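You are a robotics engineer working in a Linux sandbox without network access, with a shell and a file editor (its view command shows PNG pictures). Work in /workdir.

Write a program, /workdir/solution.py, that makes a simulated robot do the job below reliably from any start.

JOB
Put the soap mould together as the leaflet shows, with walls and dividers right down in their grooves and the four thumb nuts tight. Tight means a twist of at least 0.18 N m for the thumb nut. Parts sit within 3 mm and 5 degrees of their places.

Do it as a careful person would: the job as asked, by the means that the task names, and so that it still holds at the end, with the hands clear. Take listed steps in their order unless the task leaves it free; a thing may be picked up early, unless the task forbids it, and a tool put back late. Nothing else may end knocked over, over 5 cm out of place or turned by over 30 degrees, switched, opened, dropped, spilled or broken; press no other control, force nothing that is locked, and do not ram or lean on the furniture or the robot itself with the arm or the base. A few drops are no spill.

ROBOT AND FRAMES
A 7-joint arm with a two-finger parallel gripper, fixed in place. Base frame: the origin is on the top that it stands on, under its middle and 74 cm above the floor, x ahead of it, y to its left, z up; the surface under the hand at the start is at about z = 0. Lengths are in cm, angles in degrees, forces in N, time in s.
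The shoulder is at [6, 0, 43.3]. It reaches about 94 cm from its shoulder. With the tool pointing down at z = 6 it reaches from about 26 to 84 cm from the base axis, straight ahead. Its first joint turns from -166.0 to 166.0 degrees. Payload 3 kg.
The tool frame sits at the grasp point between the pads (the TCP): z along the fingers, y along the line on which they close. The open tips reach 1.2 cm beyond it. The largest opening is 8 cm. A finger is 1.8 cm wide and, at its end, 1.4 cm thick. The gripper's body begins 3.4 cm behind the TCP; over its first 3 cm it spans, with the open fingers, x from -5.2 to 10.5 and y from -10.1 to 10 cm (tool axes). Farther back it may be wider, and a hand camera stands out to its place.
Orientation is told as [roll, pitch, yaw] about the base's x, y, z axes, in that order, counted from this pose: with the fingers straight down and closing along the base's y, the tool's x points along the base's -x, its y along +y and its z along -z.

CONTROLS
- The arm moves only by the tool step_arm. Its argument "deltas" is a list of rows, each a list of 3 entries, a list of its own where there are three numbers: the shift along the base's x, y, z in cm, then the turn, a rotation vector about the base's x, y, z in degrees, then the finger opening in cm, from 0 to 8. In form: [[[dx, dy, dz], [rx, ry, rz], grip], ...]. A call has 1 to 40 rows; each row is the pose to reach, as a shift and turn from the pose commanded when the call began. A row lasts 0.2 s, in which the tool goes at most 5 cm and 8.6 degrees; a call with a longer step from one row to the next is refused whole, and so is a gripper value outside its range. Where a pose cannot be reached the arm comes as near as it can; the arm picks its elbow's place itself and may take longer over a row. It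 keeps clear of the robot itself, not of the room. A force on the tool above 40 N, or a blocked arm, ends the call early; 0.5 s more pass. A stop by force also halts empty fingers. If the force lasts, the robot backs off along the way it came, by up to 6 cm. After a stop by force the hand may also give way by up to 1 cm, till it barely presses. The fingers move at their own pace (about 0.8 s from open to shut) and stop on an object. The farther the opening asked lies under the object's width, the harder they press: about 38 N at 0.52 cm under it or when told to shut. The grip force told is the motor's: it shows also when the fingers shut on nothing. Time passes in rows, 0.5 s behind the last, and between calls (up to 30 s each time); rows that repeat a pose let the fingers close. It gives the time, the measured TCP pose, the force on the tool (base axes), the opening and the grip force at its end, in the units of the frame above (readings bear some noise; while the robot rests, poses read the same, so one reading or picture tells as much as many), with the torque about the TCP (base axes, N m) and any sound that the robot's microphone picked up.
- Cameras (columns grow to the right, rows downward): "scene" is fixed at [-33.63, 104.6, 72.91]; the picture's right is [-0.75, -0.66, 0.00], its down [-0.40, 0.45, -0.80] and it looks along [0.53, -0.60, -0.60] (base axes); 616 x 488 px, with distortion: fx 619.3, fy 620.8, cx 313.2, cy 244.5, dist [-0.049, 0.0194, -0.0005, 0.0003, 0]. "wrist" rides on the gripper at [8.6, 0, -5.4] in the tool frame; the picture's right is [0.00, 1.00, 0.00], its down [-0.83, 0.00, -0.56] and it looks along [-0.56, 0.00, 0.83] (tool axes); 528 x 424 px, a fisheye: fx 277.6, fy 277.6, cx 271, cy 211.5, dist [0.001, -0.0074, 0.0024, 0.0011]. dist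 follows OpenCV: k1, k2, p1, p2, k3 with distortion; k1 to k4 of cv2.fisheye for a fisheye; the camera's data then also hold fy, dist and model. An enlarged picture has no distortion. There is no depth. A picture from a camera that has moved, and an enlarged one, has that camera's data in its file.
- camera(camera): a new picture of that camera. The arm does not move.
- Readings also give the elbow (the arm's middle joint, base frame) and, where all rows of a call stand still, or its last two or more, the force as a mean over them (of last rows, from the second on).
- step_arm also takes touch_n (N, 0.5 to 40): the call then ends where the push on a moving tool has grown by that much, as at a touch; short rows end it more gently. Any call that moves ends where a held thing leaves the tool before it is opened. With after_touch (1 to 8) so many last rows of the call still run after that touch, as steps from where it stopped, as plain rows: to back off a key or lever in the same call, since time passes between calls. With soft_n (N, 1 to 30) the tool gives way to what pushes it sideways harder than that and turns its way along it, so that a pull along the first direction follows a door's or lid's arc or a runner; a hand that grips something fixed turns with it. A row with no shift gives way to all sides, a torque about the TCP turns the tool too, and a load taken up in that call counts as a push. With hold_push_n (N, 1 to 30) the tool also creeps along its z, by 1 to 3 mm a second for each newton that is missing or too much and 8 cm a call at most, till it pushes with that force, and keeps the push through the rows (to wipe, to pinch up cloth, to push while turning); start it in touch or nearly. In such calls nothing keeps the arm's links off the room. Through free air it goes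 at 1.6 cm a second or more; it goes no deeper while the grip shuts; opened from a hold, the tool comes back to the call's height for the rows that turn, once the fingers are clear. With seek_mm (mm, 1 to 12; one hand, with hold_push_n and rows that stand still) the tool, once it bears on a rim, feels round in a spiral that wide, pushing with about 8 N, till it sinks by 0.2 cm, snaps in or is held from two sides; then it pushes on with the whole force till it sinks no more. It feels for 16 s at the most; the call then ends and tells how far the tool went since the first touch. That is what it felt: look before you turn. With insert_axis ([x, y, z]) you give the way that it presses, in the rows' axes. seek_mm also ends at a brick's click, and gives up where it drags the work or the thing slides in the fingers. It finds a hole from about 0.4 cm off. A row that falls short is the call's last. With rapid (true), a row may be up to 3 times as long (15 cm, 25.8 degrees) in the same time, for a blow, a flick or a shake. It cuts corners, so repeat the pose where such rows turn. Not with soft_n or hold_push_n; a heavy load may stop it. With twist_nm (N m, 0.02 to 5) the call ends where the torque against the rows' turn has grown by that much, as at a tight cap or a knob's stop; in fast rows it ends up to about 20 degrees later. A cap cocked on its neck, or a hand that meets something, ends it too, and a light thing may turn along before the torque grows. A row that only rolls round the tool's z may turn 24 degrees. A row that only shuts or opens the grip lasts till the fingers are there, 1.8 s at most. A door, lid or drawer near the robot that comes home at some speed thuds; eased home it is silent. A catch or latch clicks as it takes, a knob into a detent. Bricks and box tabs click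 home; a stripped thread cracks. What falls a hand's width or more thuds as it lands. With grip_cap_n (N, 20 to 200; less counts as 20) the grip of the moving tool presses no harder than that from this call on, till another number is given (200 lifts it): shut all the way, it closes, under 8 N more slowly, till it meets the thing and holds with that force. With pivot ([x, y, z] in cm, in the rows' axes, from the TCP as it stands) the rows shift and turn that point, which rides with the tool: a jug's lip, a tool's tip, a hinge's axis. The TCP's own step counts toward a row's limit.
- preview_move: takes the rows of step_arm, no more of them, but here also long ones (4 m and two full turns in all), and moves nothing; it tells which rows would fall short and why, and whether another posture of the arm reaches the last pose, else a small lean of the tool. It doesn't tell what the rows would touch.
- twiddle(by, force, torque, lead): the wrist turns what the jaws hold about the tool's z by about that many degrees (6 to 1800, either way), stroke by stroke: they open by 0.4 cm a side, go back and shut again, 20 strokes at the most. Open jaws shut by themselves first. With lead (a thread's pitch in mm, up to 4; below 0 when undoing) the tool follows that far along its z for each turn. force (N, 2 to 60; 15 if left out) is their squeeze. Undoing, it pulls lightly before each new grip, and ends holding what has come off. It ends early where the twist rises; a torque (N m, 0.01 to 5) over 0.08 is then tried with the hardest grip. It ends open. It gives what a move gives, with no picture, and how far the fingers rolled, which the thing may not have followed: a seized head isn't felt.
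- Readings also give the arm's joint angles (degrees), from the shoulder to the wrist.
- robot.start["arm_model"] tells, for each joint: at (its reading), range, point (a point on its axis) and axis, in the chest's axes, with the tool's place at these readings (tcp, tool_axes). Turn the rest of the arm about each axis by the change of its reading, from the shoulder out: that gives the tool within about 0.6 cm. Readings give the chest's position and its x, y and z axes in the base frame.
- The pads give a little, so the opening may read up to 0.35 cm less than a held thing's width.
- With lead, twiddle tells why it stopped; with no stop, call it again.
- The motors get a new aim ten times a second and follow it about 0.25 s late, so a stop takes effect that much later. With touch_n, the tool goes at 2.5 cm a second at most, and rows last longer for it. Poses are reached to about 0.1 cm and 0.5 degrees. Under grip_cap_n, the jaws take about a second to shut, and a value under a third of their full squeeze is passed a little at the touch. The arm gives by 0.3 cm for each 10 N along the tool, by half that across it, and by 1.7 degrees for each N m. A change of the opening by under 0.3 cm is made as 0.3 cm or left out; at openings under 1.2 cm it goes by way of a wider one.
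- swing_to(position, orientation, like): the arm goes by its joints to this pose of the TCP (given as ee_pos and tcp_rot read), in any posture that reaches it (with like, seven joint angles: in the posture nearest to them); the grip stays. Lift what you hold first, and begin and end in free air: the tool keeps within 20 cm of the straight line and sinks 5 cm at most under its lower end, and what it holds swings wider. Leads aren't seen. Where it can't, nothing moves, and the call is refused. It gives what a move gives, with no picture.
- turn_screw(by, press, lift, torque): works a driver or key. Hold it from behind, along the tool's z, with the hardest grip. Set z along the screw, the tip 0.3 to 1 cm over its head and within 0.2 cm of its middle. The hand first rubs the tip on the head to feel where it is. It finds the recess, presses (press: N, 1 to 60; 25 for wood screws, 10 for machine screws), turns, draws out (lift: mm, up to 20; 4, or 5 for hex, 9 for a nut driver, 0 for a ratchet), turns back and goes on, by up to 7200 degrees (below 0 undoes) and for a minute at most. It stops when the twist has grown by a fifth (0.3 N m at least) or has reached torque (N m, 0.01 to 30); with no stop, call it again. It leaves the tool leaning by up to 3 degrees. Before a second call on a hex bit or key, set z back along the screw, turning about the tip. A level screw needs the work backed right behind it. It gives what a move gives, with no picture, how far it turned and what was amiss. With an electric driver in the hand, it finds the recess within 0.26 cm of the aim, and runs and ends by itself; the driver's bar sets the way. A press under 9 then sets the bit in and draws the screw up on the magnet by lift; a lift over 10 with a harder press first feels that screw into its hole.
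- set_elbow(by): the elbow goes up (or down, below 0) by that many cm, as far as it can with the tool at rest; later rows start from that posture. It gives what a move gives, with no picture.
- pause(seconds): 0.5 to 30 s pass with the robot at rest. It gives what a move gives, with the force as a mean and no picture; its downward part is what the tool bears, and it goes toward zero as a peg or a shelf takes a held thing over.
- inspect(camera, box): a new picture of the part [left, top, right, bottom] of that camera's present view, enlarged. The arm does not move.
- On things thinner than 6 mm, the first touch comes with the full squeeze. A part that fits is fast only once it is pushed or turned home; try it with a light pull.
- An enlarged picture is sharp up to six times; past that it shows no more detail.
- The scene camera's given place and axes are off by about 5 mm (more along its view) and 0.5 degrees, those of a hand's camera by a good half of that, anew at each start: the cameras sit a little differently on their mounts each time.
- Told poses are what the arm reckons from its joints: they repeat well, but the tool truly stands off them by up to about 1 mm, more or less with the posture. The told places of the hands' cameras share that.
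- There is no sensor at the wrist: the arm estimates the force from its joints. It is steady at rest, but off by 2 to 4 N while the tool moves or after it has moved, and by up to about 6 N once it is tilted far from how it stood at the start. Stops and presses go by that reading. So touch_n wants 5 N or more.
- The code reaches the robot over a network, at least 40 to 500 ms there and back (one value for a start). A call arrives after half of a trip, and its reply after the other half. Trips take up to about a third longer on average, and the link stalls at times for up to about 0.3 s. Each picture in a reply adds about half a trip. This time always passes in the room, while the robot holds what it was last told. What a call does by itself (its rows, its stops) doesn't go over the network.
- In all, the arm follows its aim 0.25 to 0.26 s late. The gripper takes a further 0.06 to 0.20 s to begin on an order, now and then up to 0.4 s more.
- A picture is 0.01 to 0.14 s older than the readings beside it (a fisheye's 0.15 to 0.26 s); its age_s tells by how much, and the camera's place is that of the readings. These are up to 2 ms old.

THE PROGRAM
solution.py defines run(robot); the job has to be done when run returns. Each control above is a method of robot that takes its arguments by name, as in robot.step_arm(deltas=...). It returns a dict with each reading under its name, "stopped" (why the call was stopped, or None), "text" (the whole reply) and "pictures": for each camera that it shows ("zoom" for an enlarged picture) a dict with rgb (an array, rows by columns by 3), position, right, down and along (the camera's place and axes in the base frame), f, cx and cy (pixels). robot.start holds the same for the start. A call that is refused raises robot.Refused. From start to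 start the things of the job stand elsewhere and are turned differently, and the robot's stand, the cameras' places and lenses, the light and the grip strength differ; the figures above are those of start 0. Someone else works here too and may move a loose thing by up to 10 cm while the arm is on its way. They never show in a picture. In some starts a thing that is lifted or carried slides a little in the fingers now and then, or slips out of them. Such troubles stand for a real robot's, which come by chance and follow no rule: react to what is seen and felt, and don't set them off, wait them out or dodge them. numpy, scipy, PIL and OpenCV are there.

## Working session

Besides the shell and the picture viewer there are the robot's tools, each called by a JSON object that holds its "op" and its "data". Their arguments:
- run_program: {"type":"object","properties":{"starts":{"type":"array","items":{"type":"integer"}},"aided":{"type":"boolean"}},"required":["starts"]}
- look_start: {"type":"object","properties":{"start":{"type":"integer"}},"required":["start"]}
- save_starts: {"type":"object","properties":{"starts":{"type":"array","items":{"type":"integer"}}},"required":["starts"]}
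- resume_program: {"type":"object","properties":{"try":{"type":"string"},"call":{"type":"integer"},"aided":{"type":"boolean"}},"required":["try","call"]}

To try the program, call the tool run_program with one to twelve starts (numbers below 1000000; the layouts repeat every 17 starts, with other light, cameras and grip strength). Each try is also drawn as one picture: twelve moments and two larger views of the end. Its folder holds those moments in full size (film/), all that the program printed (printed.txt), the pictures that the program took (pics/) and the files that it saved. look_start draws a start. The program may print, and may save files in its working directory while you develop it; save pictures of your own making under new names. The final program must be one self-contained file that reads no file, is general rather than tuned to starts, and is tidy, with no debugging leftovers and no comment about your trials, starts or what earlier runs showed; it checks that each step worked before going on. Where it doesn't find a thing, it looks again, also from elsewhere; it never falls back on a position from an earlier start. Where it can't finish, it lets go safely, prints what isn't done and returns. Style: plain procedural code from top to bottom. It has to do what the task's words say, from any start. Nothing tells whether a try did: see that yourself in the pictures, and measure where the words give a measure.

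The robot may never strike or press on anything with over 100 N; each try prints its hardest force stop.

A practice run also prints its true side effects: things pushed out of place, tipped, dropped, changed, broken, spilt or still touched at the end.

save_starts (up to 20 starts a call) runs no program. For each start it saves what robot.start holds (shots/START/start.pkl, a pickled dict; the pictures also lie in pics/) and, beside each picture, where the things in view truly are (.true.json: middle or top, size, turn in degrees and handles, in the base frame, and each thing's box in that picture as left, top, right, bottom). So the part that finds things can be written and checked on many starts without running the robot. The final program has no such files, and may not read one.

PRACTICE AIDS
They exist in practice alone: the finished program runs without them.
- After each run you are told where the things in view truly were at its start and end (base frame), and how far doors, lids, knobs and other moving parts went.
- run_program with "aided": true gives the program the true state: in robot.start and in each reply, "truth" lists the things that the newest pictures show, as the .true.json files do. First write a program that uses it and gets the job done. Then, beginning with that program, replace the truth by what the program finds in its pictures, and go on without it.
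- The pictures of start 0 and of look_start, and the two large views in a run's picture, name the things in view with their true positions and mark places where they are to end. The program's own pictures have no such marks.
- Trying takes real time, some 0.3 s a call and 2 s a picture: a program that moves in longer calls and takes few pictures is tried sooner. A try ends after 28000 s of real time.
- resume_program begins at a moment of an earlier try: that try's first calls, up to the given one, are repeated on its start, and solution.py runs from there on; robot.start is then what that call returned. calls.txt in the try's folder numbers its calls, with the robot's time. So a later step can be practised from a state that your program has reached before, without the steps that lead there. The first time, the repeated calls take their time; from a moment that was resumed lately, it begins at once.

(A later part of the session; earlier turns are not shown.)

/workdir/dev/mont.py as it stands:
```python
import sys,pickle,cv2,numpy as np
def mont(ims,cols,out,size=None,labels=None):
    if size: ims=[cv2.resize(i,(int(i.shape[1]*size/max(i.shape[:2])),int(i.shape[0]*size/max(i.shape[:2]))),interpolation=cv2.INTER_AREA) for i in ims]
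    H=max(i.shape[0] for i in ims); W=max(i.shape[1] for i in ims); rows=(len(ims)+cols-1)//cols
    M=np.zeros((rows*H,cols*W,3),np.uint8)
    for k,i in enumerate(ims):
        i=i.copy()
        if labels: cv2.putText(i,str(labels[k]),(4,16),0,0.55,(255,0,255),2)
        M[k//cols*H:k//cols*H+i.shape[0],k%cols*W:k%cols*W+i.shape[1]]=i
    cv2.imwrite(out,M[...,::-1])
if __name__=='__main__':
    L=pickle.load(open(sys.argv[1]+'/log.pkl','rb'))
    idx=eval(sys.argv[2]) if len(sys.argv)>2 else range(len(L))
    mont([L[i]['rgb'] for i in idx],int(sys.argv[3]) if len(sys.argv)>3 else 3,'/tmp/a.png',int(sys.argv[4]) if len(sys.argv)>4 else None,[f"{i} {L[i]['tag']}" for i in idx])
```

```bash
cd /workdir; cat src/10_head.py src/20_arm.py
```

```text
"""Puts the soap mould together: side walls, end walls, dividers, clamp bars, thumb nuts.

Lengths are in cm and angles in degrees. A pose is a 4 x 4 matrix. A part's own frame sits in the
middle of its top face, with x along its length, y toward its grooves and z up.
"""
import itertools
from types import SimpleNamespace as Record

import cv2
import numpy as np
from scipy import ndimage
from scipy.optimize import differential_evolution, least_squares, linprog
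from scipy.spatial.transform import Rotation

# The kit. Notches are (place along the length, width, depth) and holes (place, radius). A part is
# held so far off its middle and so deep under its top; it starts to engage so high over its seat.
BASE = Record(name="base", size=(26.6, 17.2, 0.2), stuff="white", notches=[], holes=[])
SIDE = Record(name="side wall", count=2, size=(26.0, 2.0, 4.5), stuff="wood", offset=1.0, depth=1.6, entry=6.4,
              notches=[(-9.6, 1.3, 0.6), (0.0, 0.5, 0.6), (9.6, 1.3, 0.6)], holes=[(-11.2, 0.375), (11.2, 0.375)])
END = Record(name="end wall", count=2, size=(12.7, 1.2, 4.5), stuff="wood", offset=0.0, depth=1.6, entry=4.5,
             notches=[(0.0, 0.5, 0.4)], holes=[])
LONG = Record(name="long divider", count=1, size=(18.7, 0.4, 4.4), stuff="blue", offset=1.0, depth=1.6, entry=4.5,
              notches=[(0.0, 0.5, 0.4)], holes=[])
SHORT = Record(name="short divider", count=1, size=(12.7, 0.4, 4.4), stuff="blue", offset=-1.7, depth=1.6, entry=4.5,
               notches=[], holes=[])
BAR = Record(name="clamp bar", count=2, size=(17.0, 3.4, 1.2), stuff="red", offset=0.0, depth=-0.12, entry=1.9,
             notches=[], holes=[(-6.8, 0.4), (6.8, 0.4)])
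NUT = Record(name="thumb nut", count=4, size=(2.6, 2.6, 2.4), stuff="black", entry=0.7, notches=[], holes=[])
KIT, DIVIDERS = [SIDE, END, LONG, SHORT, BAR, NUT], [LONG, SHORT]

# A wall or divider that has fallen over counts as a flat part of its own, a divider's slot toward y.
FALLEN = {kind.name: Record(name=kind.name, count=kind.count, size=(kind.size[0], kind.size[2], kind.size[1]),
                            stuff=kind.stuff, offset=0.0, depth=min(-0.12, kind.size[1] - 0.9), holes=[],
                            notches=[(0.0, 0.5, 2.2)] if kind in DIVIDERS else []) for kind in KIT[:4]}
TOP_OUTWARD, BESIDE = {LONG.name: (0,), SHORT.name: (180,)}, 4.5

# The studs, the nuts and their twist in N m, and the board under the base with its racks.
STUD_U, STUD_V, STUD_HEIGHT, STUD_RADIUS = 11.2, 6.8, 6.4, 0.3
KNOB_RADIUS, KNOB_HEIGHT, COLLAR_RADIUS, THREAD_LEAD = 1.27, 1.25, 0.85, 1.0
TWIST, LEAST_TWIST, LEAST_ROLL = 0.25, 0.21, 1300.0
BOARD_TOP, BASE_TOP = 1.2, 3.2
BOARD = ((-40.0, -19.5, -BASE_TOP), (40.0, 13.5, BOARD_TOP - BASE_TOP))
RACK_PLACES = {END.name: 4.5, LONG.name: 7.0, SHORT.name: 4.5}
ON_FLAT = (0.3, 0.3, 0.003, 0.01, 0.01, 1.5)

# Colour weights that are higher on a stuff than round it, and their least sum for each unit of brightness.
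LIKENESS = {"white": np.array([0, 0, 1.0]), "wood": np.array([0, 1.0, -1.0]), "blue": np.array([-1.0, 0, 1.0]),
            "red": np.array([1.0, -1.7, 0]), "black": np.array([-1.0, 0, 0])}
LEAST = {"white": 0.75, "wood": 0.15, "blue": 0.15, "red": -0.05}

# The robot: its hand as boxes in the tool frame, its camera's mount and the stand under it.
TIP = 1.2
HAND_BOXES = [((-2.1, -10.1, -10.0), (2.1, 10.1, -3.4)), ((-5.2, -1.7, -8.2), (-3.0, 1.7, -4.6)),
              ((-4.5, -4.5, -17.0), (4.5, 4.5, -10.0))]
CAMERA_OUTLINE = [(7.6, -6.3), (8.6, -5.6), (9.6, -5.0), (10.9, -7.0), (9.0, -8.3), (6.0, -7.4), (4.0, -8.4)]
LENS = np.array([8.6, 0.0, -5.43])
STAND = ((-20.5, -12.5, 6.8), (15.2, 21.3, 10.2))
SHOULDER = np.array([6.0, 0.0])
DOWN = np.diag([-1.0, 1.0, -1.0])
UP = np.array([0.0, 0.0, 1.0])

# Heights to travel and look round at, the seconds allowed for one part, and places to look at, given from the base.
TRAVEL_Z, LOOKOUT_Z = 15.5, 34.0
PATIENCE = 1000.0
SEARCH_PLACES = np.array([(u, v, -BASE_TOP) for u, v in (
    (35, -1), (10, -19), (-8, -19), (-35, -1), (-46, -6), (-22, -22), (0, -30), (22, -22), (46, -6),
    (24, 6), (0, 0), (-24, 6))])

# What is known of the robot and the work so far.
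S = Record()


class Trouble(Exception):
    """A step did not work out."""


# ---------------------------------------------------------------- poses

def turn(vector):
    return cv2.Rodrigues(np.radians(np.array(vector, float)))[0]


def turn_vector(matrix):
    return Rotation.from_matrix(matrix).as_rotvec(degrees=True)


def pose(place=(0, 0, 0), axes=np.eye(3)):
    result = np.eye(4)
    result[:3, :3], result[:3, 3] = axes, place
    return result


def level(place, yaw=0.0):
    return pose(place, turn([0, 0, yaw]))


def hand_down(place, yaw):
    """The tool pointing down, its camera looking toward the given yaw."""
    return pose(place, turn([0, 0, yaw]) @ DOWN)


def shifted(frame, shift):
    return pose(frame[:3, 3] + shift, frame[:3, :3])


def apply(frame, points):
    return np.asarray(points, float) @ frame[:3, :3].T + frame[:3, 3]


def inv(frame):
    return np.linalg.inv(frame)


def unit(vector):
    return vector / (np.linalg.norm(vector, axis=-1, keepdims=True) + 1e-12)


def heading(vector):
    return np.degrees(np.arctan2(vector[1], vector[0]))


def wrap(angle, low=-180.0):
    return (angle - low) % 360 + low


def tilt(frame):
    return np.degrees(np.arccos(np.clip(frame[2, 2], -1, 1)))


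def level_way(yaw):
    return np.array([np.cos(np.radians(yaw)), np.sin(np.radians(yaw)), 0.0])


def nudged(frame, change):
    """A pose shifted along and turned about its own axes."""
    return frame @ pose(change[:3], turn(change[3:]))


def apart(a, b):
    """The level distance between two poses."""
    return np.linalg.norm(a[:2, 3] - b[:2, 3])


# ---------------------------------------------------------------- reach and clearance

def forward(joints):
    """The tool's pose, the Jacobian and the joints' places for given joint angles."""
    model, frame, axes, places = S.model, pose(S.chest), [], []
    for axis, point, angle in zip(model["axis"], model["point"], np.asarray(joints) - model["at"]):
        axis = unit(np.array(axis))
        axes.append(frame[:3, :3] @ axis)
        places.append(apply(frame, point))
        rotation = turn(axis * angle)
        frame = frame @ pose(point - rotation @ point, rotation)
    tool = frame @ pose(model["tcp"], np.array(model["tool_axes"]).T)
    axes, places = np.array(axes), np.array(places)
    return tool, np.vstack([np.cross(axes, tool[:3, 3] - places).T, 30 * axes.T]), places


def posture(tool):
    """Joint angles with the elbow up that reach a pose, or None."""
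    low, high = np.array(S.model["range"]).T + np.array([[2, 2, 144, 24, 2, 2, 8], [-2, -2, -144, -1, -2, -2, -8]])
    bearing = heading(tool[:2, 3] - SHOULDER)
    joints = np.array([bearing, 25, 0, 115, 0, 40, wrap(bearing + 90 - heading(tool[:, 1]), -225)])
    for count in range(45):
        now, jacobian, _ = forward(joints)
        error = np.r_[tool[:3, 3] - now[:3, 3], 30 * np.radians(turn_vector(tool[:3, :3] @ now[:3, :3].T))]
        if count > 12 and np.linalg.norm(error) < 0.03:
            return joints if low[6] < joints[6] < high[6] else None
        pull = -np.radians(joints) * [0, 0, 0.3, 0, 0.15, 0, 0] * (count < 25)
        damping = np.eye(6) * (4 if count < 10 else 0.3)
        change = pull + jacobian.T @ np.linalg.solve(jacobian @ jacobian.T + damping, error - jacobian @ pull)
        joints = np.clip(joints + np.degrees(change) / max(1, abs(change).max() / 0.3), low, high)
    return None


def box(frame, low, high):
    """A box as the way into its frame and its half sizes."""
    low, high = np.array(low, float), np.array(high, float)
    return inv(frame @ pose((low + high) / 2)), (high - low) / 2


def part_box(kind, frame):
    length, width, height = kind.size
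    return box(frame, (-length / 2, -width / 2, -height), (length / 2, width / 2, 0))


def box_points(low, high, gap):
    sides = [np.linspace(a, b, int(np.ceil((b - a) / gap)) + 1) for a, b in zip(low, high)]
    points = np.stack(np.meshgrid(*sides), -1).reshape(-1, 3)
    return points[(np.isclose(points, low) | np.isclose(points, high)).any(1)]


def part_points(kind):
    length, width, height = kind.size
    return box_points((-length / 2, -width / 2, -height), (length / 2, width / 2, 0), 0.8)


def finger_boxes(opening):
    half = opening / 2
    one = [((-0.9, half, -1.0), (0.9, half + 1.4, TIP)), ((-1.05, half + 0.8, -3.4), (1.05, half + 2.5, -1.0))]
    return one + [((low[0], -high[1], low[2]), (high[0], -low[1], high[2])) for low, high in one]


def hand_points(opening):
    return np.vstack([S.body_points] + [box_points(low, high, 0.7) for low, high in finger_boxes(opening)])


def box_gaps(points, boxes):
    """Each point's distance to the nearest box; below zero inside."""
    result = np.full(len(points), 99.0)
    for into, half in boxes:
        out = abs(apply(into, points)) - half
        result = np.minimum(result, np.linalg.norm(np.maximum(out, 0), axis=1) + np.minimum(out.max(1), 0))
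    return result


def gaps(points, boxes):
    """Each point's distance to the nearest box or the table."""
    return np.minimum(points[:, 2], box_gaps(points, boxes))


def part_boxes(parts, margin=0.0):
    return [(into, half + [margin, margin, 0]) for into, half in (part_box(part.kind, part.pose) for part in parts)]


def obstacles(skip=None):
    """Boxes round everything known, except for one part."""
    return S.fixtures + part_boxes([part for part in S.loose + S.fitted if part is not skip])


def clearance(tool, opening, skip=None):
    """The room round the fingers, or that round the hand less a margin if this is less."""
    near = [(into, half) for into, half in obstacles(skip) if (abs(apply(into, tool[:3, 3])) < half + 20).all()]
    room = gaps(apply(tool, hand_points(opening)), near)
    room[:len(S.body_points)] -= 0.4
    return room.min()


def reachable(tool):
    """Whether the arm reaches a pose with its wrist clear of things."""
    wrist = apply(tool, [0, 0, -20.7]) - [*SHOULDER, S.chest[2]]
    joints = posture(tool) if np.linalg.norm(wrist) < 82 else None
    return joints is not None and gaps(forward(joints)[2][5:7], S.fixtures).min() > 6.5


# ---------------------------------------------------------------- moving

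def measured():
    axes = Rotation.from_euler("xyz", S.reading["tcp_rot"], degrees=True).as_matrix() @ DOWN
    return pose(S.reading["ee_pos"], axes)


def check_load():
    """Keeps track of the part in the hand, and makes sure that the fingers still have it."""
    part = S.held
    if part is not None:
        part.pose = S.aim @ part.in_hand
        if "left the tool" in str(S.reading["stopped"]) or S.reading["gripper_width"] < 0.4 * part.kind.size[1]:
            S.held, S.dropped, S.way_out = None, part, []
            raise Trouble(f"the {part.kind.name} has slipped out of the fingers")


def run_rows(poses, opening=None, **options):
    """Sends the tool through the poses; tells whether it got to the last one unhindered."""
    opening = S.opening if opening is None else opening
    start = S.aim
    rows = [[(row[:3, 3] - start[:3, 3]).tolist(), turn_vector(row[:3, :3] @ start[:3, :3].T).tolist(),
             float(opening)] for row in poses]
    try:
        S.reading = S.robot.step_arm(deltas=rows, **options)
    except S.robot.Refused as refusal:
        raise Trouble(f"a move was refused ({refusal})")
    S.opening, now = opening, measured()
    off = np.linalg.norm(now[:3, 3] - poses[-1][:3, 3])
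    twist = np.linalg.norm(turn_vector(now[:3, :3] @ poses[-1][:3, :3].T))
    arrived = not S.reading["stopped"] and off < 0.7 and twist < 2.5 and "hold_push_n" not in options
    S.aim = poses[-1] if arrived else now
    check_load()
    return arrived


def line(start, end, stride=3.0, swing=7.0):
    shift, spin = end[:3, 3] - start[:3, 3], turn_vector(end[:3, :3] @ start[:3, :3].T)
    count = int(min(38, max(1, np.ceil(np.linalg.norm(shift) / stride), np.ceil(np.linalg.norm(spin) / swing))))
    return [pose(start[:3, 3] + shift * k / count, turn(spin * k / count) @ start[:3, :3])
            for k in range(1, count + 1)]


def move(goal, opening=None, stride=3.0, **options):
    """A straight move; tells whether the tool arrived."""
    return run_rows(line(S.aim, goal, stride) + [goal], opening, **options)


def set_fingers(opening):
    run_rows([S.aim], opening)
    return S.reading["gripper_width"]


def overhead(tool):
    """The nearest pose in free air at travelling height with the same attitude, or None."""
    outward = unit(np.array([*(tool[:2, 3] - SHOULDER), 0]))
    sense = 1 if np.linalg.norm(tool[:2, 3] - SHOULDER) < 50 else -1
    for step in (0, 1.5, 3, 5, 7, 10, 14):
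        top = shifted(tool, UP * max(0, TRAVEL_Z - tool[2, 3]) + sense * step * outward)
        if clearance(top, S.opening) > 1.0 and reachable(top):
            return top
    return None


def swung(goal, joints):
    """One move by the joints; tells whether the robot took it."""
    angles = Rotation.from_matrix(goal[:3, :3] @ DOWN).as_euler("xyz", degrees=True)
    try:
        S.reading = S.robot.swing_to(position=goal[:3, 3].tolist(), orientation=angles.tolist(),
                                     like=joints.tolist())
    except S.robot.Refused:
        trace("refused", S.aim, goal, joints.round(), S.reading["joint angles"])
        return False
    arrived = not S.reading["stopped"] and np.linalg.norm(measured()[:3, 3] - goal[:3, 3]) < 1.0
    S.aim = goal if arrived else measured()
    check_load()
    if not arrived:
        raise Trouble(f"a move was stopped ({S.reading['stopped']})")
    return True


def clear_way(way, slack):
    """Whether the hand and its load have about as much room along a way as at its ends."""
    points, boxes = hand_points(S.opening), obstacles()
    if S.held is not None:
        points = np.vstack([points, apply(S.held.in_hand, part_points(S.held.kind))])
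    room = [gaps(apply(tool, points), boxes).min() for tool in way]
    return min(room) > min(room[0], room[-1], 3.0) - slack


def swing(goal, splits=3):
    """A move by the joints, cut into shorter ones where it is refused or would bulge out into something."""
    joints, now = posture(goal), np.array(S.reading["joint angles"])
    if joints is None:
        raise Trouble("a place is out of reach")
    way = [forward(now + (joints - now) * share)[0] for share in np.linspace(0, 1, 13)]
    if clear_way(way, 0.6 if splits else 1.5) and swung(goal, joints):
        return
    halfway = (S.aim[:3, 3] + goal[:3, 3]) / 2
    for place in (halfway + 2 * UP, way[6][:3, 3] + 4 * UP, way[6][:3, 3] + 10 * UP) if splits else ():
        middle = overhead(pose(place, way[6][:3, :3]))
        if middle is not None:
            swing(middle, splits - 1)
            swing(goal, splits - 1)
            return
    if not (clear_way(line(S.aim, goal), 0.6) and move(goal)):
        raise Trouble("the arm finds no free way")


def rise():
    """Takes the tool up to travelling height: the way it came down, or else straight up."""
    way, S.way_out = S.way_out or [shifted(S.aim, UP * np.clip(TRAVEL_Z - S.aim[2, 3], 0, 5))], []
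    if S.aim[2, 3] < TRAVEL_Z - 0.1:
        for step in way:
            if step[2, 3] > S.aim[2, 3] + 0.1 and not move(step, stride=1.5):
                break
    if S.aim[2, 3] < TRAVEL_Z - 0.1:
        top = overhead(S.aim)
        if not move(shifted(S.aim, UP * (TRAVEL_Z - S.aim[2, 3])) if top is None else top) and S.aim[2, 3] < 13:
            raise Trouble("the way up is blocked")


def travel(goal):
    """Goes over everything to a pose in free air."""
    rise()
    if not (apart(S.aim, goal) < 6 and posture_change(goal) < 20 and move(goal)):
        swing(goal)


def posture_change(goal):
    """The largest change of a joint angle that a pose takes."""
    joints = posture(goal)
    return 999.0 if joints is None else abs(joints - S.reading["joint angles"]).max()
```

```bash
cd /workdir; cat src/50_find.py
```

```text
# ---------------------------------------------------------------- the work place

def ground(points):
    """The height of the table, the board or the base under points."""
    local = apply(inv(S.base), points)[..., :2]
    on_board = ((local > BOARD[0][:2]) & (local < BOARD[1][:2])).all(-1)
    return np.where((abs(local) < (13.5, 8.8)).all(-1), BASE_TOP, np.where(on_board, BOARD_TOP, 0.0))


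def set_base(frame):
    """Notes the base's pose, and boxes round the stand, the leaflet, the board and what is fixed on it."""
    S.base, low = frame, BOARD[1][2]
    leaflet = frame @ pose([0, 14.5, -BASE_TOP], turn([-27, 0, 0]))
    S.screens = [box(pose(), *STAND), box(leaflet, (-24, 0, 0), (24, 3, 30))]
    S.fixtures = S.screens + S.racks + [box(frame, *BOARD), box(frame, (-13.5, -8.8, low), (13.5, 8.8, 0))]
    for u, v in itertools.product((-1, 1), repeat=2):
        S.fixtures.append(box(frame @ pose([12.4 * u, 7.7 * v, low]), (-2.3, -2.3, 0), (2.3, 2.3, 1.2)))
        S.fixtures.append(box(frame @ pose([STUD_U * u, STUD_V * v, 0]), (-0.3, -0.3, 0), (0.3, 0.3, STUD_HEIGHT)))


def bases_in(view):
    """Poses at which a view shows something like the base, each with its quality, the best first."""
    found = []
    for score, frame in strips(view, BASE, BASE_TOP):
        frame = settle([view], BASE, frame, [(3.6, 0.6), (3.6, 0.6), (0, 1), (0, 1), (0, 1), (15, 2.5)], blur=0.6)
        _, quality = fit([view], BASE, frame, (1, 1, 0.5, 0.3, 0.3, 3), reaches=(1.2, 0.6, 0.3))
        if frame[:2, 1] @ (frame[:2, 3] - SHOULDER) < 0:
            frame = frame @ level((0, 0, 0), 180)
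        found.append((score * quality, frame))
    return sorted(found, key=lambda item: -item[0])


def spot_base():
    """Looks round till something like the base proves to be it from above; gives its rough pose and the views."""
    move(shifted(S.aim, UP * max(0.0, LOOKOUT_Z - S.aim[2, 3])))
    bearing = heading(S.aim[:2, 3] - SHOULDER)
    for spin in (0, -40, 40, -80, 80, -120, 120):
        if spin and not try_lookout([*(SHOULDER + 44 * level_way(bearing + spin)[:2]), 0], LOOKOUT_Z, bearing + spin):
            continue
        views = [look()]
        guesses = bases_in(views[0]) + bases_in(camera_view(S.robot.camera(camera="scene")["pictures"]["scene"]))
        for quality, guess in sorted(guesses, key=lambda item: -item[0])[:3]:
            reach = np.linalg.norm(guess[:2, 3] - SHOULDER)
            if quality > 0.35 and 25 < reach < 70 and try_lookout(guess[:3, 3], LOOKOUT_Z, heading(guess[:, 1])):
                views.append(look())
                for better, frame in bases_in(views[-1])[:1]:
                    trace("base", quality, guess, better, frame)
                    if better > 0.65:
                        return frame, views
    raise Trouble("the mould's base is nowhere to be seen")


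def survey():
    """Finds the base, tells its front from its back, calibrates the wrist camera on it and notes the parts."""
    frame, views = spot_base()
    go_to_lookout(frame[:3, 3], LOOKOUT_Z + 3, heading(frame[:, 0]) + 180, 0.15)
    views.append(look())
    rims = apply(frame, [[(u, v, BOARD[1][2]) for u in range(-12, 13)] for v in (-16.5, 16.5)])
    colour = np.median(colours(views[-1], project(views[-1], rims)), axis=1)
    paleness = colour[:, 2] / (colour[:, 0] + 1)
    if paleness[0] > paleness[1] + 0.15:
        frame = frame @ level((0, 0, 0), 180)
    set_base(frame)
    for spin in (270, 180):
        go_to_lookout(frame[:3, 3], 26.0, heading(frame[:, 0]) + spin, 0.33)
        views.append(look())
    for point in apply(frame, SEARCH_PLACES[:4]):
        if try_lookout(point, 26.0):
            views.append(look())
    frame = settle(views, BASE, frame, [(2.0, 0.4), (1.2, 0.4), (0, 1), (0, 1), (0, 1), (4, 2)])
    frame, quality = calibrate(views, frame)
    trace("calibrated", frame, quality, S.lens_error, np.median(S.mounts, axis=0)[:3, 3])
    if quality < 0.8:
        raise Trouble("the mould's base cannot be measured")
    set_base(frame)
    note_parts(views[-7:], KIT)
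    search(KIT, SEARCH_PLACES[4:])
    note_racks()


def remeasure_mould(view, leeway, blockers=()):
    """Brings the poses of the base and of the fitted walls, dividers and bars up to date."""
    flat = (leeway, leeway, 0.003, 0.01, 0.01, 4 * leeway)
    reaches = (2 * leeway + 0.1, 0.15, 0.1)
    frame, quality = fit([view], BASE, S.base, flat, part_boxes(S.fitted + S.loose, 0.05) + list(blockers), reaches)
    if quality > 0.5:
        for part in S.fitted:
            part.pose = frame @ inv(S.base) @ part.pose
        set_base(frame)
    for part in S.fitted:
        if part.kind is not NUT:
            others = part_boxes([other for other in S.fitted if other is not part]) + list(blockers)
            play = np.minimum(flat, (0.1, 0.1, 1, 1, 1, 0.4))
            frame, quality = fit([view], part.kind, part.pose, play, others, reaches)
            if quality > 0.5:
                part.pose = frame


def look_at_mould(spin=0):
    go_to_lookout(apply(S.base, [0, 0, 4.5]), 18.0, heading(S.base[:, 1]) + spin, 0.52)
    return look()


# ---------------------------------------------------------------- the loose parts

def loose_part(kind, frame, doubtful=False):
    return Record(kind=kind, pose=frame, doubtful=doubtful, put_off=False)


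def of_kind(parts, kind):
    return [part for part in parts if part.kind.name == kind.name]


def is_fallen(kind):
    return kind is FALLEN.get(kind.name)


def missing(kind):
    return kind.count - len(of_kind(S.loose + S.fitted, kind))


def forget(part):
    S.loose = [other for other in S.loose if other is not part]


def within_work(point, kind):
    u, v, _ = apply(inv(S.base), point)
    return abs(u) < 57 and -38 < v < 22 and not any(
        other is kind and np.linalg.norm(point[:2] - spot) < 1.5 for other, spot in S.false_spots)


def before_known(view, kind, frame):
    """Whether what shows at a pose is for the most part the flank of a known part of the same stuff."""
    lens, points = view.pose[:3, 3], apply(frame, part_points(kind) * [0.9, 0.7, 0])
    on_table = lens + (points - lens) * lens[2] / (lens[2] - points[:, 2:])
    alike = [part for part in S.loose + S.fitted if part.kind.stuff == kind.stuff]
    return hidden(view, on_table, part_boxes(alike)).mean() > 0.45


def sightings(views, kind):
    """Where the views show a part of this kind that is not yet known, the likeliest first."""
    known = S.loose + S.fitted
    found = []
    if kind in (BAR, NUT):
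        masks = S.screens + part_boxes(known, 0.8) + [box(S.base, (-14.2, -9.5, -2), (14.2, 9.5, 0))]
    else:
        masks = S.screens + part_boxes(known if is_fallen(kind) else S.fitted, 0.3)
    for view in views:
        if kind is NUT:
            for score, point in dark_spots(view, 2.4, masks):
                ray = point - view.pose[:3, 3]
                found.append((score, pose(point + ray * (ground(point) + 1.7 - point[2]) / ray[2] + 0.7 * UP), view))
            continue
        if is_fallen(kind):
            for floor in (BOARD_TOP + 0.8, BASE_TOP + SIDE.size[2]):
                top = floor + kind.size[2]
                found += [(score - apart(frame, pose(aim_point(view, top))) / 60, frame, view)
                          for score, frame in strips(view, kind, top, masks)
                          if score > 0.6 and ground(frame[:3, 3]) > floor - 5 and not before_known(view, kind, frame)]
            continue
        for score, frame in strips(view, kind, BOARD_TOP + kind.size[2] - 0.2 * (kind is BAR), masks):
            leeway = (0.7, 0.5, 0.6, 8, 4, 2) if kind is BAR else (0.5, 0.3, 0.4, 0.01, 0.01, 2)
            better, quality = fit([view], kind, frame, leeway)
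            if score > 0.7 and (kind is BAR or quality > 0.55):
                found.append((score + 0.5 * quality, frame if kind is BAR else better, view))
    found = [item for item in found if within_work(item[1][:3, 3], kind)]
    if kind is NUT:
        found = [(sum(other for other, near, _ in found if apart(frame, near) < 1.5) + score, frame, view)
                 for score, frame, view in found]
        found = [item for item in found if item[0] > 1.3]
    return [(frame, view) for _, frame, view in sorted(found, key=lambda item: -item[0])]


def note_parts(views, kinds):
    for kind in kinds:
        for frame, view in sightings(views, kind) if missing(kind) else []:
            if missing(kind) and not any(overlap(kind, frame, part.kind, part.pose) for part in S.loose + S.fitted):
                S.loose.append(loose_part(kind, frame, doubtful=True))
                if kind in (SIDE, END):
                    S.loose[-1].pose = by_grooves(view, kind, frame)


def search(kinds, places):
    """Looks at one place after another, given from the base, till no part of these kinds is missing."""
    for point in apply(S.base, places):
        if not any(missing(kind) for kind in kinds):
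            return
        if try_lookout(point, 26.0):
            note_parts([look()], kinds)


def note_racks():
    """The thin parts stand between pairs of low blocks on the board."""
    for part, sign in itertools.product(S.loose, (-1, 1)):
        if part.kind.name in RACK_PLACES:
            half = np.array([0.95, part.kind.size[1] / 2 + 0.95, 1.4])
            foot = part.pose @ pose([sign * RACK_PLACES[part.kind.name], 0, -part.kind.size[2]])
            S.racks.append(box(foot, -half, half))
    set_base(S.base)


def by_grooves(view, kind, frame):
    """A wall's pose, shifted along it and turned end for end so that its grooves lie where they show."""
    spots = np.array([(place + along * width, kind.size[1] / 2 - share * depth, 0)
                      for place, width, depth in kind.notches for along in (-0.3, 0, 0.3) for share in (0.4, 0.6)])
    shifts = np.outer(np.arange(-1.2, 1.21, 0.05), [1, 0, 0])
    places = apply(frame, np.array([spots, spots * [1, -1, 1]])[:, None] + shifts[:, None])
    pixels = project(view, places)
    shown = (in_picture(view, pixels) & ~hidden(view, places, view.hand)).all(0)
    tint = np.log(np.maximum(np.array([colours(view, side) for side in pixels]) @ LIKENESS[kind.stuff], 0) + 10)
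    lead = ((tint[1] - tint[0]) * shown).sum(1)
    lead -= np.median(lead) * (kind is END)
    best = abs(lead).argmax()
    return frame @ level(shifts[best] * (lead[best] != 0), 180 * (lead[best] < 0))


def on_floor(kind, frame):
    """The pose in which a part at this place and yaw stands upright."""
    floor = ground(apply(frame, [(0, -0.9, 0), (0, 0.9, 0)])).min()
    return level([*frame[:2, 3], floor + kind.size[2]], heading(frame[:, 0]))


def measure_standing(part, again):
    """Measures a wall or divider from above, looking along it: from the handier end, or else from the other."""
    kind, yaw = part.kind, heading(part.pose[:, 0])
    frame = on_floor(kind, part.pose)
    tools = sorted((hand_down([*frame[:2, 3], TRAVEL_Z], yaw + spin) for spin in (0, 180)), key=posture_change)
    go_to_lookout(frame[:3, 3], 15.5, heading(tools[again][:, 1]) - 90, 0.6)
    view = look()
    frame = settle([view], kind, frame, [(0.9, 0.3), (0.9, 0.15), (0, 1), (0, 1), (0, 1), (3, 1.5)])
    frame, _ = fit([view], kind, frame, (0.6, 0.2, 0.02, 0.01, 0.05, 1.5))
    if kind in (SIDE, END):
        frame = by_grooves(view, kind, frame)
    return fit([view], kind, frame, (0.15, 0.1, 0.02, 0.01, 0.05, 1.0), reaches=(0.2, 0.12, 0.1))


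def resting(frame, bias):
    """The pose in which a bar at this place and yaw would rest if its weight bore so far off its middle."""
    frame = level([*apply(frame, [0, 0, -BAR.size[2]])[:2], 0], heading(frame[:, 0]))
    under = box_points((-BAR.size[0] / 2, -BAR.size[1] / 2, 0), (BAR.size[0] / 2, BAR.size[1] / 2, 0), 0.2)
    height, along, across = linprog([1, *(bias @ frame[:3, :2])], -np.c_[np.ones(len(under)), under[:, :2]],
                                    -ground(apply(frame, under)), bounds=(None, None)).x
    lean = np.degrees(np.arcsin(np.clip([across, -along, 0], -0.8, 0.8)))
    return nudged(frame, (0, 0, height, *lean)) @ pose([0, 0, BAR.size[2]])


def hole_darkness(views, frames):
    """For each of several poses of a bar, how much darker than their surroundings its holes show."""
    spots = [(x, y, 0) for place, radius in BAR.holes for share in (0.6, 1.6)
             for x, y in ring(share * radius, 8, place)]
    places, total = np.array([apply(frame, spots) for frame in frames]), 0
    for view in views:
        pixels = project(view, places)
        shown = (in_picture(view, pixels) & ~hidden(view, places, view.hand)).reshape(-1, 2, 16).all(2)
        shade = np.sort(np.log(colours(view, pixels)[..., 0] + 5).reshape(-1, 2, 2, 8))
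        total += (np.clip(shade[:, :, 1, :4].mean(2) - shade[:, :, 0, 4:].mean(2), -0.2, 1.0) * shown).sum(1)
    return total


def by_holes(views, frame):
    """A bar's pose, shifted in its plane so that its holes lie where they show."""
    frames = [frame @ pose([x, y, 0]) for x in np.arange(-1.2, 1.21, 0.08) for y in np.arange(-0.56, 0.57, 0.08)]
    return frames[hole_darkness(views, frames).argmax()]


def bar_pose(views, guess, blockers):
    """The pose of a bar near a guess: one in which it can rest, unless another fits the views clearly better."""
    guess = settle(views, BAR, guess, [(2.4, 0.4), (1.2, 0.3), (0.8, 0.8), (0, 1), (0, 1), (4, 2)], blockers)
    at_rest, free = [], []
    for bias in np.outer((0, -0.8, 0.8), S.base[:3, 0]):
        frame, _ = fit(views, BAR, resting(guess, bias), (0.6, 0.5, 0.2, 3, 1, 2), blockers)
        frame = resting(by_holes(views, resting(frame, bias)), bias)
        at_rest.append(fit(views, BAR, frame, (0.15, 0.15, 0.04, 1, 0.4, 1), blockers, (0.25, 0.12, 0.1)))
    for roll, pitch in ((0, 0), (0, 7), (0, -7), (20, 0), (-20, 0)):
        free.append(fit(views, BAR, nudged(guess, (0, 0, 0, roll, pitch, 0)), (0.6, 0.5, 0.6, 8, 4, 2), blockers))
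    frames, qualities = zip(*at_rest, *free)
    darkness = hole_darkness(views, frames)
    best = np.argmax(qualities + 0.12 * darkness + 0.12 * (np.arange(len(frames)) < len(at_rest)))
    return frames[best], qualities[best] + 0.06 * (darkness[best] - 2.5)


def from_two_sides(middle, again):
    views = []
    for _ in range(2):
        go_to_lookout(middle, 21.0, None, 0.45 - 0.25 * again, views[0] if views else None)
        views.append(look())
    return views


def measure_bar(part, again):
    """Measures a bar, which may lie tilted on the board's edge."""
    middle = np.array([*part.pose[:2, 3], 2.0])
    blockers = S.screens + part_boxes(S.loose + S.fitted)
    return bar_pose(from_two_sides(middle, again), level(middle, heading(part.pose[:, 0])), blockers)


def measure_fallen(part, again):
    """Measures a wall or divider that has fallen over, and may lie askew on other things."""
    kind, views = part.kind, from_two_sides(part.pose[:3, 3], again)
    bounds = [(-3.5, 3.5), (-2.5, 2.5), (-2, 3), (-45, 45), (-25, 25), (-12, 12)]
    blockers = S.screens + part_boxes(S.loose + S.fitted)
    frame, _ = evolve(views, kind, level(part.pose[:3, 3], heading(part.pose[:, 0])), bounds, blockers, again)
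    if kind.notches:
        frame = by_grooves(views[0], kind, frame)
    frame, quality = fit(views, kind, frame, (0.3, 0.3, 0.3, 4, 2, 1), blockers)
    flat = fit(views, kind, on_floor(kind, frame), ON_FLAT, blockers)
    return flat if tilt(frame) < 9 and flat[1] > quality - 0.12 else (frame, quality)


def measure_on_mould(part, again):
    """Measures, from two sides, a part that has come to rest in or over a seat."""
    views = [look_at_mould(spin - 25 * again) for spin in (-25, 50)]
    bounds = [(-1.2, 1.2), (-2.4, 2.4), (-0.2, part.kind.entry + 0.3), (-25, 25), (-22, 22), (-12, 12)]
    return evolve(views, part.kind, nearest_seat(part), bounds, part_boxes(S.fitted), again)


def hull_mask(pixels, shape):
    mask = np.zeros(shape, np.uint8)
    cv2.fillConvexPoly(mask, cv2.convexHull(np.round(pixels * 16).astype(np.int32)), 255, cv2.LINE_AA, 4)
    return mask.astype(np.float32) / 255


def nut_rims():
    return [np.array([(*corner, -height) for corner in ring(radius) for height in heights]) for radius, heights in
            ((KNOB_RADIUS, (0, KNOB_HEIGHT)), (COLLAR_RADIUS, (KNOB_HEIGHT, NUT.size[2])))]


def edge_field(image, full):
    """Two layers that hold each edge's strength, up to a limit, and twice its direction."""
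    down, across = (ndimage.gaussian_filter(image, (0.9, 0.9, 0), order) for order in ((1, 0, 0), (0, 1, 0)))
    field = np.dstack([(across ** 2 - down ** 2).sum(2), 2 * (across * down).sum(2)])
    return (field / (np.linalg.norm(field, axis=2, keepdims=True) + full ** 2)).astype(np.float32)


def nut_likeness(view, frames, middle):
    """For each way a nut may rest, a map of how well it fits the view at each level shift from a point."""
    grain, size, span = 0.06, 76, 34
    flat, valid, _ = plan_view(view, middle, size * grain, grain, S.screens)
    red, green, blue = np.moveaxis(cv2.GaussianBlur(flat, (0, 0), 1.0), 2, 0)
    shade = np.log(red + 6)
    limit = (np.percentile(shade[38:-38, 38:-38], 8) + np.percentile(shade, 55)) / 2
    brass = ((red - blue) / (red + 12) - 0.3) / 0.12
    glare = np.minimum(-brass, np.clip((np.percentile(shade, 85) - 0.3 - shade) / 0.2, -0.2, 0.2))
    black = np.max([(limit - shade) / 0.2, (blue - green) / (green + 20) / 0.04, glare], axis=0)
    stuffs = (np.clip(np.dstack([black, brass]), -1, 1) * valid[..., None]).astype(np.float32)
    layers = np.dstack([stuffs, edge_field(np.log(flat + 8), 0.12) * valid[..., None]])
    lens, maps = view.pose[:3, 3], []
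    for frame in frames:
        masks = []
        for rim in nut_rims():
            points = apply(frame, rim)
            points = lens + (points - lens) * ((middle[2] - lens[2]) / (points[:, 2:] - lens[2]))
            masks.append(hull_mask((points - middle)[:, :2] / grain + size - span, (2 * (size - span) + 1,) * 2))
        knob, collar = masks
        if apply(inv(frame), lens)[2] < -KNOB_HEIGHT:
            knob = knob * (1 - collar)
        else:
            collar = collar * (1 - knob)
        outline = edge_field(np.dstack([knob, collar]), 0.2)
        template = np.dstack([knob, 0.4 * collar, 3 * outline])
        maps.append(cv2.matchTemplate(layers, template, cv2.TM_CCORR) - 0.8 * abs(outline).sum())
    return np.array(maps) * grain ** 2, (np.arange(2 * span + 1) - span) * grain


def nut_pose(views, middle):
    """The pose in which a nut near a point best fits the views, and how well it does."""
    floors = np.unique(ground(middle + np.c_[ring(1.8, 8), np.zeros(8)]))
    rests = [(0, 0), (180, 0)] + list(itertools.product((70, 90), range(0, 360, 15)))
    frames = []
    for floor, (lean, yaw) in itertools.product(floors, rests):
        frame = level((0, 0, 0), yaw) @ pose(axes=turn([0, lean, 0])) @ pose([0, 0, KNOB_HEIGHT / 2])
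        frames.append(shifted(frame, [*middle[:2], floor - apply(frame, np.vstack(nut_rims()))[:, 2].min()]))
    results = [nut_likeness(view, frames, np.array([*middle[:2], floors.mean() + 1.3])) for view in views]
    total, shifts = sum(maps for maps, _ in results) / len(views), results[0][1]
    index, row, column = np.unravel_index(total.argmax(), total.shape)
    return shifted(frames[index], [shifts[column], shifts[row], 0]), total.max() / 5.5


def measure_nut(part, again):
    """Measures a nut from two sides: where it is, and whether it stands, lies or is upside down."""
    middle, views = np.array([*apply(part.pose, [0, 0, -KNOB_HEIGHT / 2])[:2], 2.0]), []
    for lead in (0.5, 0.15):
        go_to_lookout(middle, 20.0, None, lead + 0.2 * again, views[0] if views else None)
        views.append(look_closely(middle, 5.0))
    frame, quality = nut_pose(views, middle)
    if tilt(frame) < 1:
        frame, _ = fit(views, NUT, frame, (0.1, 0.1, 0.02, 1, 1, 0.01), reaches=(0.15, 0.1))
    return frame, quality


def way_to_measure(part):
    if part.kind is NUT:
        return measure_nut
    if is_fallen(part.kind):
        return measure_fallen
    if apart(nearest_seat(part), part.pose) < 3.0:
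        return measure_on_mould
    return measure_bar if part.kind is BAR else measure_standing


def locate(kind):
    """A part of this kind that is not yet fitted, freshly measured from close by."""
    near, kinds = np.zeros(3), [kind, FALLEN[kind.name]] if kind.name in FALLEN else [kind]
    for attempt in range(4):
        search(kinds, [near] + sorted(SEARCH_PLACES, key=lambda place: np.linalg.norm(place - near)))
        if not of_kind(S.loose, kind):
            S.false_spots = []
            if kind is NUT:
                break
            S.loose.append(loose_part(kind, free_seats(kind)[-(attempt % 2)]))
        part = max(of_kind(S.loose, kind), key=lambda other: is_fallen(other.kind))
        measure = way_to_measure(part)
        forget(part)
        for again in (False, True):
            frame, quality = measure(part, again)
            trace("located", kind.name, frame, quality, measure.__name__)
            if quality < (0.3 if kind is BAR else 0.45):
                break
            part.pose = frame
            if quality > (0.55 if measure in (measure_bar, measure_on_mould) else 0.7):
                part.doubtful = False
                S.loose = [other for other in S.loose if other.kind is not kind or apart(other.pose, frame) > 1.5]
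                S.loose.append(part)
                return part
        near = apply(inv(S.base), part.pose[:3, 3]) * [1, 1, 0]
        if part.doubtful:
            S.false_spots.append((part.kind, part.pose[:2, 3]))
    raise Trouble(f"no {kind.name} is to be found")
```

```bash
cd /workdir; ls runs | tail -14; ls runs/039_start101; cat runs/039_start101/printed.txt; sed -n 515,560p runs/039_start101/calls.txt | cut -c1-220
```

```text
038_start93
038_start94
039_start100
039_start101
039_start102
039_start103
039_start104
039_start105
039_start108
039_start95
039_start96
039_start97
039_start98
039_start99
calls.txt
film
film.png
pics
printed.txt
solution.py
Trying again: the thumb nut is not where it was.
Trying again: the thumb nut has slipped out of the fingers.
Trying again: the thumb nut does not take the thread.
Trying again: the thumb nut does not take the thread.
Trying again: the thumb nut does not take the thread.
Trying again: the thumb nut does not take the thread.
Trying again: the thumb nut does not take the thread.
Trying again: the thumb nut does not take the thread.
Trying again: the thumb nut does not take the thread.
Trying again: the thumb nut does not take the thread.
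Not finished: a thumb nut could not be fitted. Still to do: fit 1 x thumb nut, tighten the thumb nuts.
515 1218.4 s step_arm
516 1222.5 s swing_to
517 1224.0 s step_arm
518 1225.1 s pause
519 1225.2 s camera
520 1228.1 s step_arm
521 1229.1 s step_arm
522 1230.1 s pause
523 1230.2 s camera
524 1231.4 s step_arm
525 1232.6 s step_arm
526 1234.8 s step_arm
527 1237.3 s swing_to
528 1239.4 s step_arm
529 1243.0 s step_arm
530 1248.2 s step_arm
531 1250.2 s step_arm
532 1251.5 s step_arm
533 1254.7 s swing_to
534 1258.2 s swing_to
535 1259.6 s step_arm
536 1262.7 s step_arm
537 1266.2 s step_arm
538 1268.2 s step_arm
539 1269.6 s step_arm
540 1273.3 s swing_to
541 1274.7 s step_arm
542 1277.8 s step_arm
543 1283.0 s step_arm
544 1285.0 s step_arm
545 1286.4 s step_arm
546 1288.5 s swing_to
547 1290.0 s swing_to
548 1292.1 s swing_to
549 1295.8 s swing_to
550 1297.1 s step_arm
551 1301.7 s step_arm
552 1306.9 s step_arm
553 1308.9 s step_arm
554 1310.5 s step_arm
555 1311.5 s step_arm
556 1313.7 s swing_to
557 1315.2 s swing_to
558 1317.4 s swing_to
559 1320.9 s swing_to
560 1322.3 s step_arm
```

```bash
cd /workdir; cat dev/hooks.py; cat dev/off.py; cat dev/t_flat2.py; cat dev/t_gloss.py | head -60; grep -l "nut start" runs/*/trace.txt | wc -l; grep -n "nut start" runs/*/trace.txt | awk '{print $0}' | awk -F' ' '$NF>0.3' | cut -c1-200
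```

```text
import pickle, time
np.set_printoptions(precision=2,suppress=True,legacy='1.25',linewidth=200)
LF=open('log.pkl','wb'); CAP=2500
LOG=[]; _wv=wrist_view; _run=run
def fmt(a):
    if isinstance(a,np.ndarray) and a.shape==(4,4):
        return str(a[:3,3].round(2))+str(Rotation.from_matrix(a[:3,:3]).as_euler('xyz',degrees=True).round(1))
    if isinstance(a,(float,np.floating)): return f'{a:.2f}'
    return str(a)
TR=open('trace.txt','w')
def trace(*a): print(f"{S.reading['t']:.0f} #{len(LOG)-1}",*map(fmt,a),file=TR,flush=True)
_print=print
def print(*a,**k):
    if 'file' not in k: trace('PRINT',*a)
    _print(*a,**k)
def wrist_view(picture):
    import sys,copy
    p=dict(picture); f=sys._getframe(1); names=[]
    while f and len(names)<3:
        if f.f_code.co_name not in('look','look_closely'): names.append(f.f_code.co_name)
        f=f.f_back
    p['tag']=names[0]; p['rep']={k:v for k,v in S.reading.items() if k not in('pictures','truth','arm_model')}; p['aim']=S.aim; p['truth']=S.truth
    p['state']=dict(lens=S.lens_error,base=getattr(S,'base',None),loose=[(q.kind.name,q.pose) for q in S.loose],fitted=[(q.kind.name,q.pose) for q in S.fitted],held=S.held and (S.held.kind.name,getattr(S.held,'in_hand',None)),racks=list(S.racks))
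    p['rgb']=np.asarray(p['rgb'],np.uint8); pickle.dump(p,LF); LF.flush(); LOG.append(0); return _wv(picture)
class Spy:
    def __init__(s,r): s.r=r; s.start=r.start; s.Refused=r.Refused
    def __getattr__(s,n):
        def call(**k):
            if S.reading['t']>CAP: raise SystemError('time cap')
            out=getattr(s.r,n)(**k)
            if n in('camera','inspect'): S.truth=out.get('truth')
            if n in('step_arm','swing_to') and out['stopped'] and 'changed by as much' not in out['stopped']: trace('STOP',n,out['stopped'][:110],out['ee_pos'])
            return out
        return call
QUICK=False
if QUICK:
    CAP=1400
    def twist_nut(*a): return True
    def nut_is_tight(n): return True
def run(robot):
    S.truth=None; t=time.time()
    try: _run(Spy(robot))
    finally:
        trace('real time',round(time.time()-t),'cpu',round(time.process_time()))
import sys,glob,pickle,time
sys.path.insert(0,'/workdir/dev')
for f in sorted(glob.glob('/workdir/src/*.py')): exec(compile(open(f).read(),f,'exec'))
from mont import mont
np.set_printoptions(precision=2,suppress=True,legacy='1.25',linewidth=170)
def offline(start=0):
    st=pickle.load(open(f'/workdir/shots/{start}/start.pkl','rb'))
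    S.reading,S.chest,S.model=st,np.array(st['chest position']),st['arm_model']
    S.aim,S.opening,S.held=measured(),8.0,None
    S.body_points=np.vstack([box_points(a,b,1.4) for a,b in HAND_BOXES]+[[(x,y,z) for x,z in CAMERA_OUTLINE for y in(-1.4,0,1.4)]])
    S.fixtures,S.loose,S.fitted=[box(pose(),*STAND)],[],[]
    S.lens_error=pose(); S.mounts=[]; S.dropped=None; S.failed_grasps=[]; S.drags=[]; S.racks=[]; S.mount=pose(LENS,np.array([[0,1,0],[-.8273,0,-.5618],[-.5618,0,.8273]]).T); S.mount[:3,:3]=Rotation.from_matrix(S.mount[:3,:3]).as_matrix()
    S.balance=np.ones(3,np.float32)
    return st
def load(d):
    f=open(f'/workdir/runs/{d}/log.pkl','rb'); L=[]
    while True:
        try: x=pickle.load(f)
        except Exception: return L
        if isinstance(x,list): return x
        L.append(x)
def vw(p):
    S.reading=p['rep']; return wrist_view(p)
def draw(view,kind,frame,col=(0,255,0),im=None,crop=None,k=3):
    if im is None: im=cv2.resize((255*(view.rgb/255.)**0.6).astype(np.uint8),None,fx=k,fy=k,interpolation=cv2.INTER_CUBIC)
    rows=visible_edges(view,kind,frame,[])
    for q in project(view,apply(frame,rows[:,0])): cv2.circle(im,(int((q[0]+.5)*k),int((q[1]+.5)*k)),1,col,-1)
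    return im
def cut(im,view,point,half,k=3):
    c=((project(view,point)+.5)*k).astype(int); im=cv2.copyMakeBorder(im,half,half,half,half,0)
    c=np.clip(c,0,np.array(im.shape[1::-1])-2*half)
    return im[c[1]:c[1]+2*half,c[0]:c[0]+2*half]
def restore(p):
    st=p['state']; K={k.name:k for k in KIT}
    S.lens_error=st['lens']; S.racks=list(st['racks']); set_base(st['base']); S.false_spots=[]
    S.loose=[Record(kind=K[n],pose=f) for n,f in st['loose']]; S.fitted=[Record(kind=K[n],pose=f) for n,f in st['fitted']]
    S.reading=p['rep']; S.aim=p['aim']
def trace(*a): pass
exec(open('/workdir/dev/off.py').read())
offline(0)
class Stop(Exception): pass
def trace(*a):
    if a[0]=='drag': S.sh=a[2]; raise Stop
for d,kind in (('032_start8',LONG),('032_start9',SHORT),('032_start11',SHORT),('032_start2',SHORT),('032_start16',LONG)):
    L=load(d); idx=[i for i,p in enumerate(L) if p['tag']=='from_two_sides']
    pairs=[(i,i+1) for i in idx if i+1 in idx and (idx.index(i)%2==0)]
    k=FALLEN[kind.name]
    for a,b in pairs[-8::3]:
        restore(L[b]); views=[vw(L[a]),vw(L[b])]
        t=[t for t in L[b]['truth'] or [] if t['name']==kind.name][0]
        from_two_sides=lambda *x:views
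        p=loose_part(k,level(np.array(t['centre'])+[0,0,.2],t['yaw']))
        p.pose,q=measure_fallen(p,False); S.loose.append(p); S.drags=[]; out=[]
        for n in range(5):
            g=plan_grasp(p)
            out.append((apply(inv(S.base),p.pose[:3,3])[:2].round(1),g is not None))
            if g is not None: break
            try: drag(p)
            except Stop: S.drags.append((p.pose,S.sh)); p.pose=shifted(p.pose,S.sh)
            except Trouble as e: out.append(str(e)); break
        print(d,b,round(tilt(p.pose),1),round(q,2),*out)
    print('   racks',[apply(inv(S.base),inv(r[0])[:3,3])[:2].round(1).tolist() for r in S.racks], [(x.kind.name,apply(inv(S.base),x.pose[:3,3])[:2].round().tolist()) for x in S.loose])
exec(open('/workdir/dev/off.py').read())
import json
offline(0)
def pic(f):
    j=json.load(open(f[:-4]+'.json')); j['rgb']=cv2.imread(f)[...,::-1].copy(); return j
def wv(f):
    v=camera_view(pic(f)); v.pose=v.told@S.lens_error
    if 'zoom' in f:
        v.rgb=cv2.resize(v.rgb,None,fx=.5,fy=.5,interpolation=cv2.INTER_AREA); v.focal,v.centre=v.focal/2,v.centre/2-.25
    else:
        v.tool=v.told@inv(S.mount); v.hand=[box(v.tool,np.array(a)-.15,np.array(b)+.15) for a,b in finger_boxes(8)+HAND_BOXES[:1]]
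    return v
def setup(d,base):
    S.lens_error=pose(); S.racks=[]; S.loose=[]; S.fitted=[]; set_base(base)
    fs=sorted(glob.glob(f'/workdir/runs/{d}/pics/*_wrist.png'))[1:10]
    fr,q=calibrate([wv(f) for f in fs],base); set_base(fr); return q
if __name__=='__main__':
    print(setup('038_start91',level((39,34.5,3.2),0)))
    P='/workdir/runs/038_start91/pics/%d_zoom.png'
    for a,b in ((426,430),(434,438),(475,479),(483,487),(510,514),(549,553),(564,568),(619,623),(696,701),(786,790),(795,799)):
        vs=[wv(P%a),wv(P%b)]
        A=np.zeros((3,3)); B=np.zeros(3)
        for v in vs:
            d=v.pose[:3,:3]@unit(np.r_[(np.array(v.rgb.shape[1::-1])/2-v.centre)/v.focal,1]); M=np.eye(3)-np.outer(d,d); A+=M; B+=M@v.pose[:3,3]
        m=np.linalg.solve(A,B); fr,q=nut_pose(vs,np.r_[m[:2],2.0])
        print(a,m,fr[:3,3],round(tilt(fr)),round(q,2),[round(nut_pose([v],np.r_[m[:2],2.0])[1],2) for v in vs])
43
runs/018_start1/trace.txt:90:860 #128 nut start 0 0.66 0.66 0.60
runs/020_start24/trace.txt:118:947 #133 nut start 0.71 0.60
runs/021_start46/trace.txt:135:878 #114 nut start 0.75 0.60
runs/021_start46/trace.txt:137:898 #114 nut start 0.79 0.60
runs/021_start46/trace.txt:140:919 #114 nut start 0.85 0.60
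runs/024_start61/trace.txt:126:610 #85 nut start 0.69 0.60
runs/024_start61/trace.txt:134:681 #93 nut start 0.72 0.60
runs/024_start61/trace.txt:136:702 #93 nut start 0.73 0.60
runs/031_start75/trace.txt:148:1237 #103 nut start 0.66 0.60
runs/031_start75/trace.txt:150:1258 #103 nut start 0.66 0.60
```

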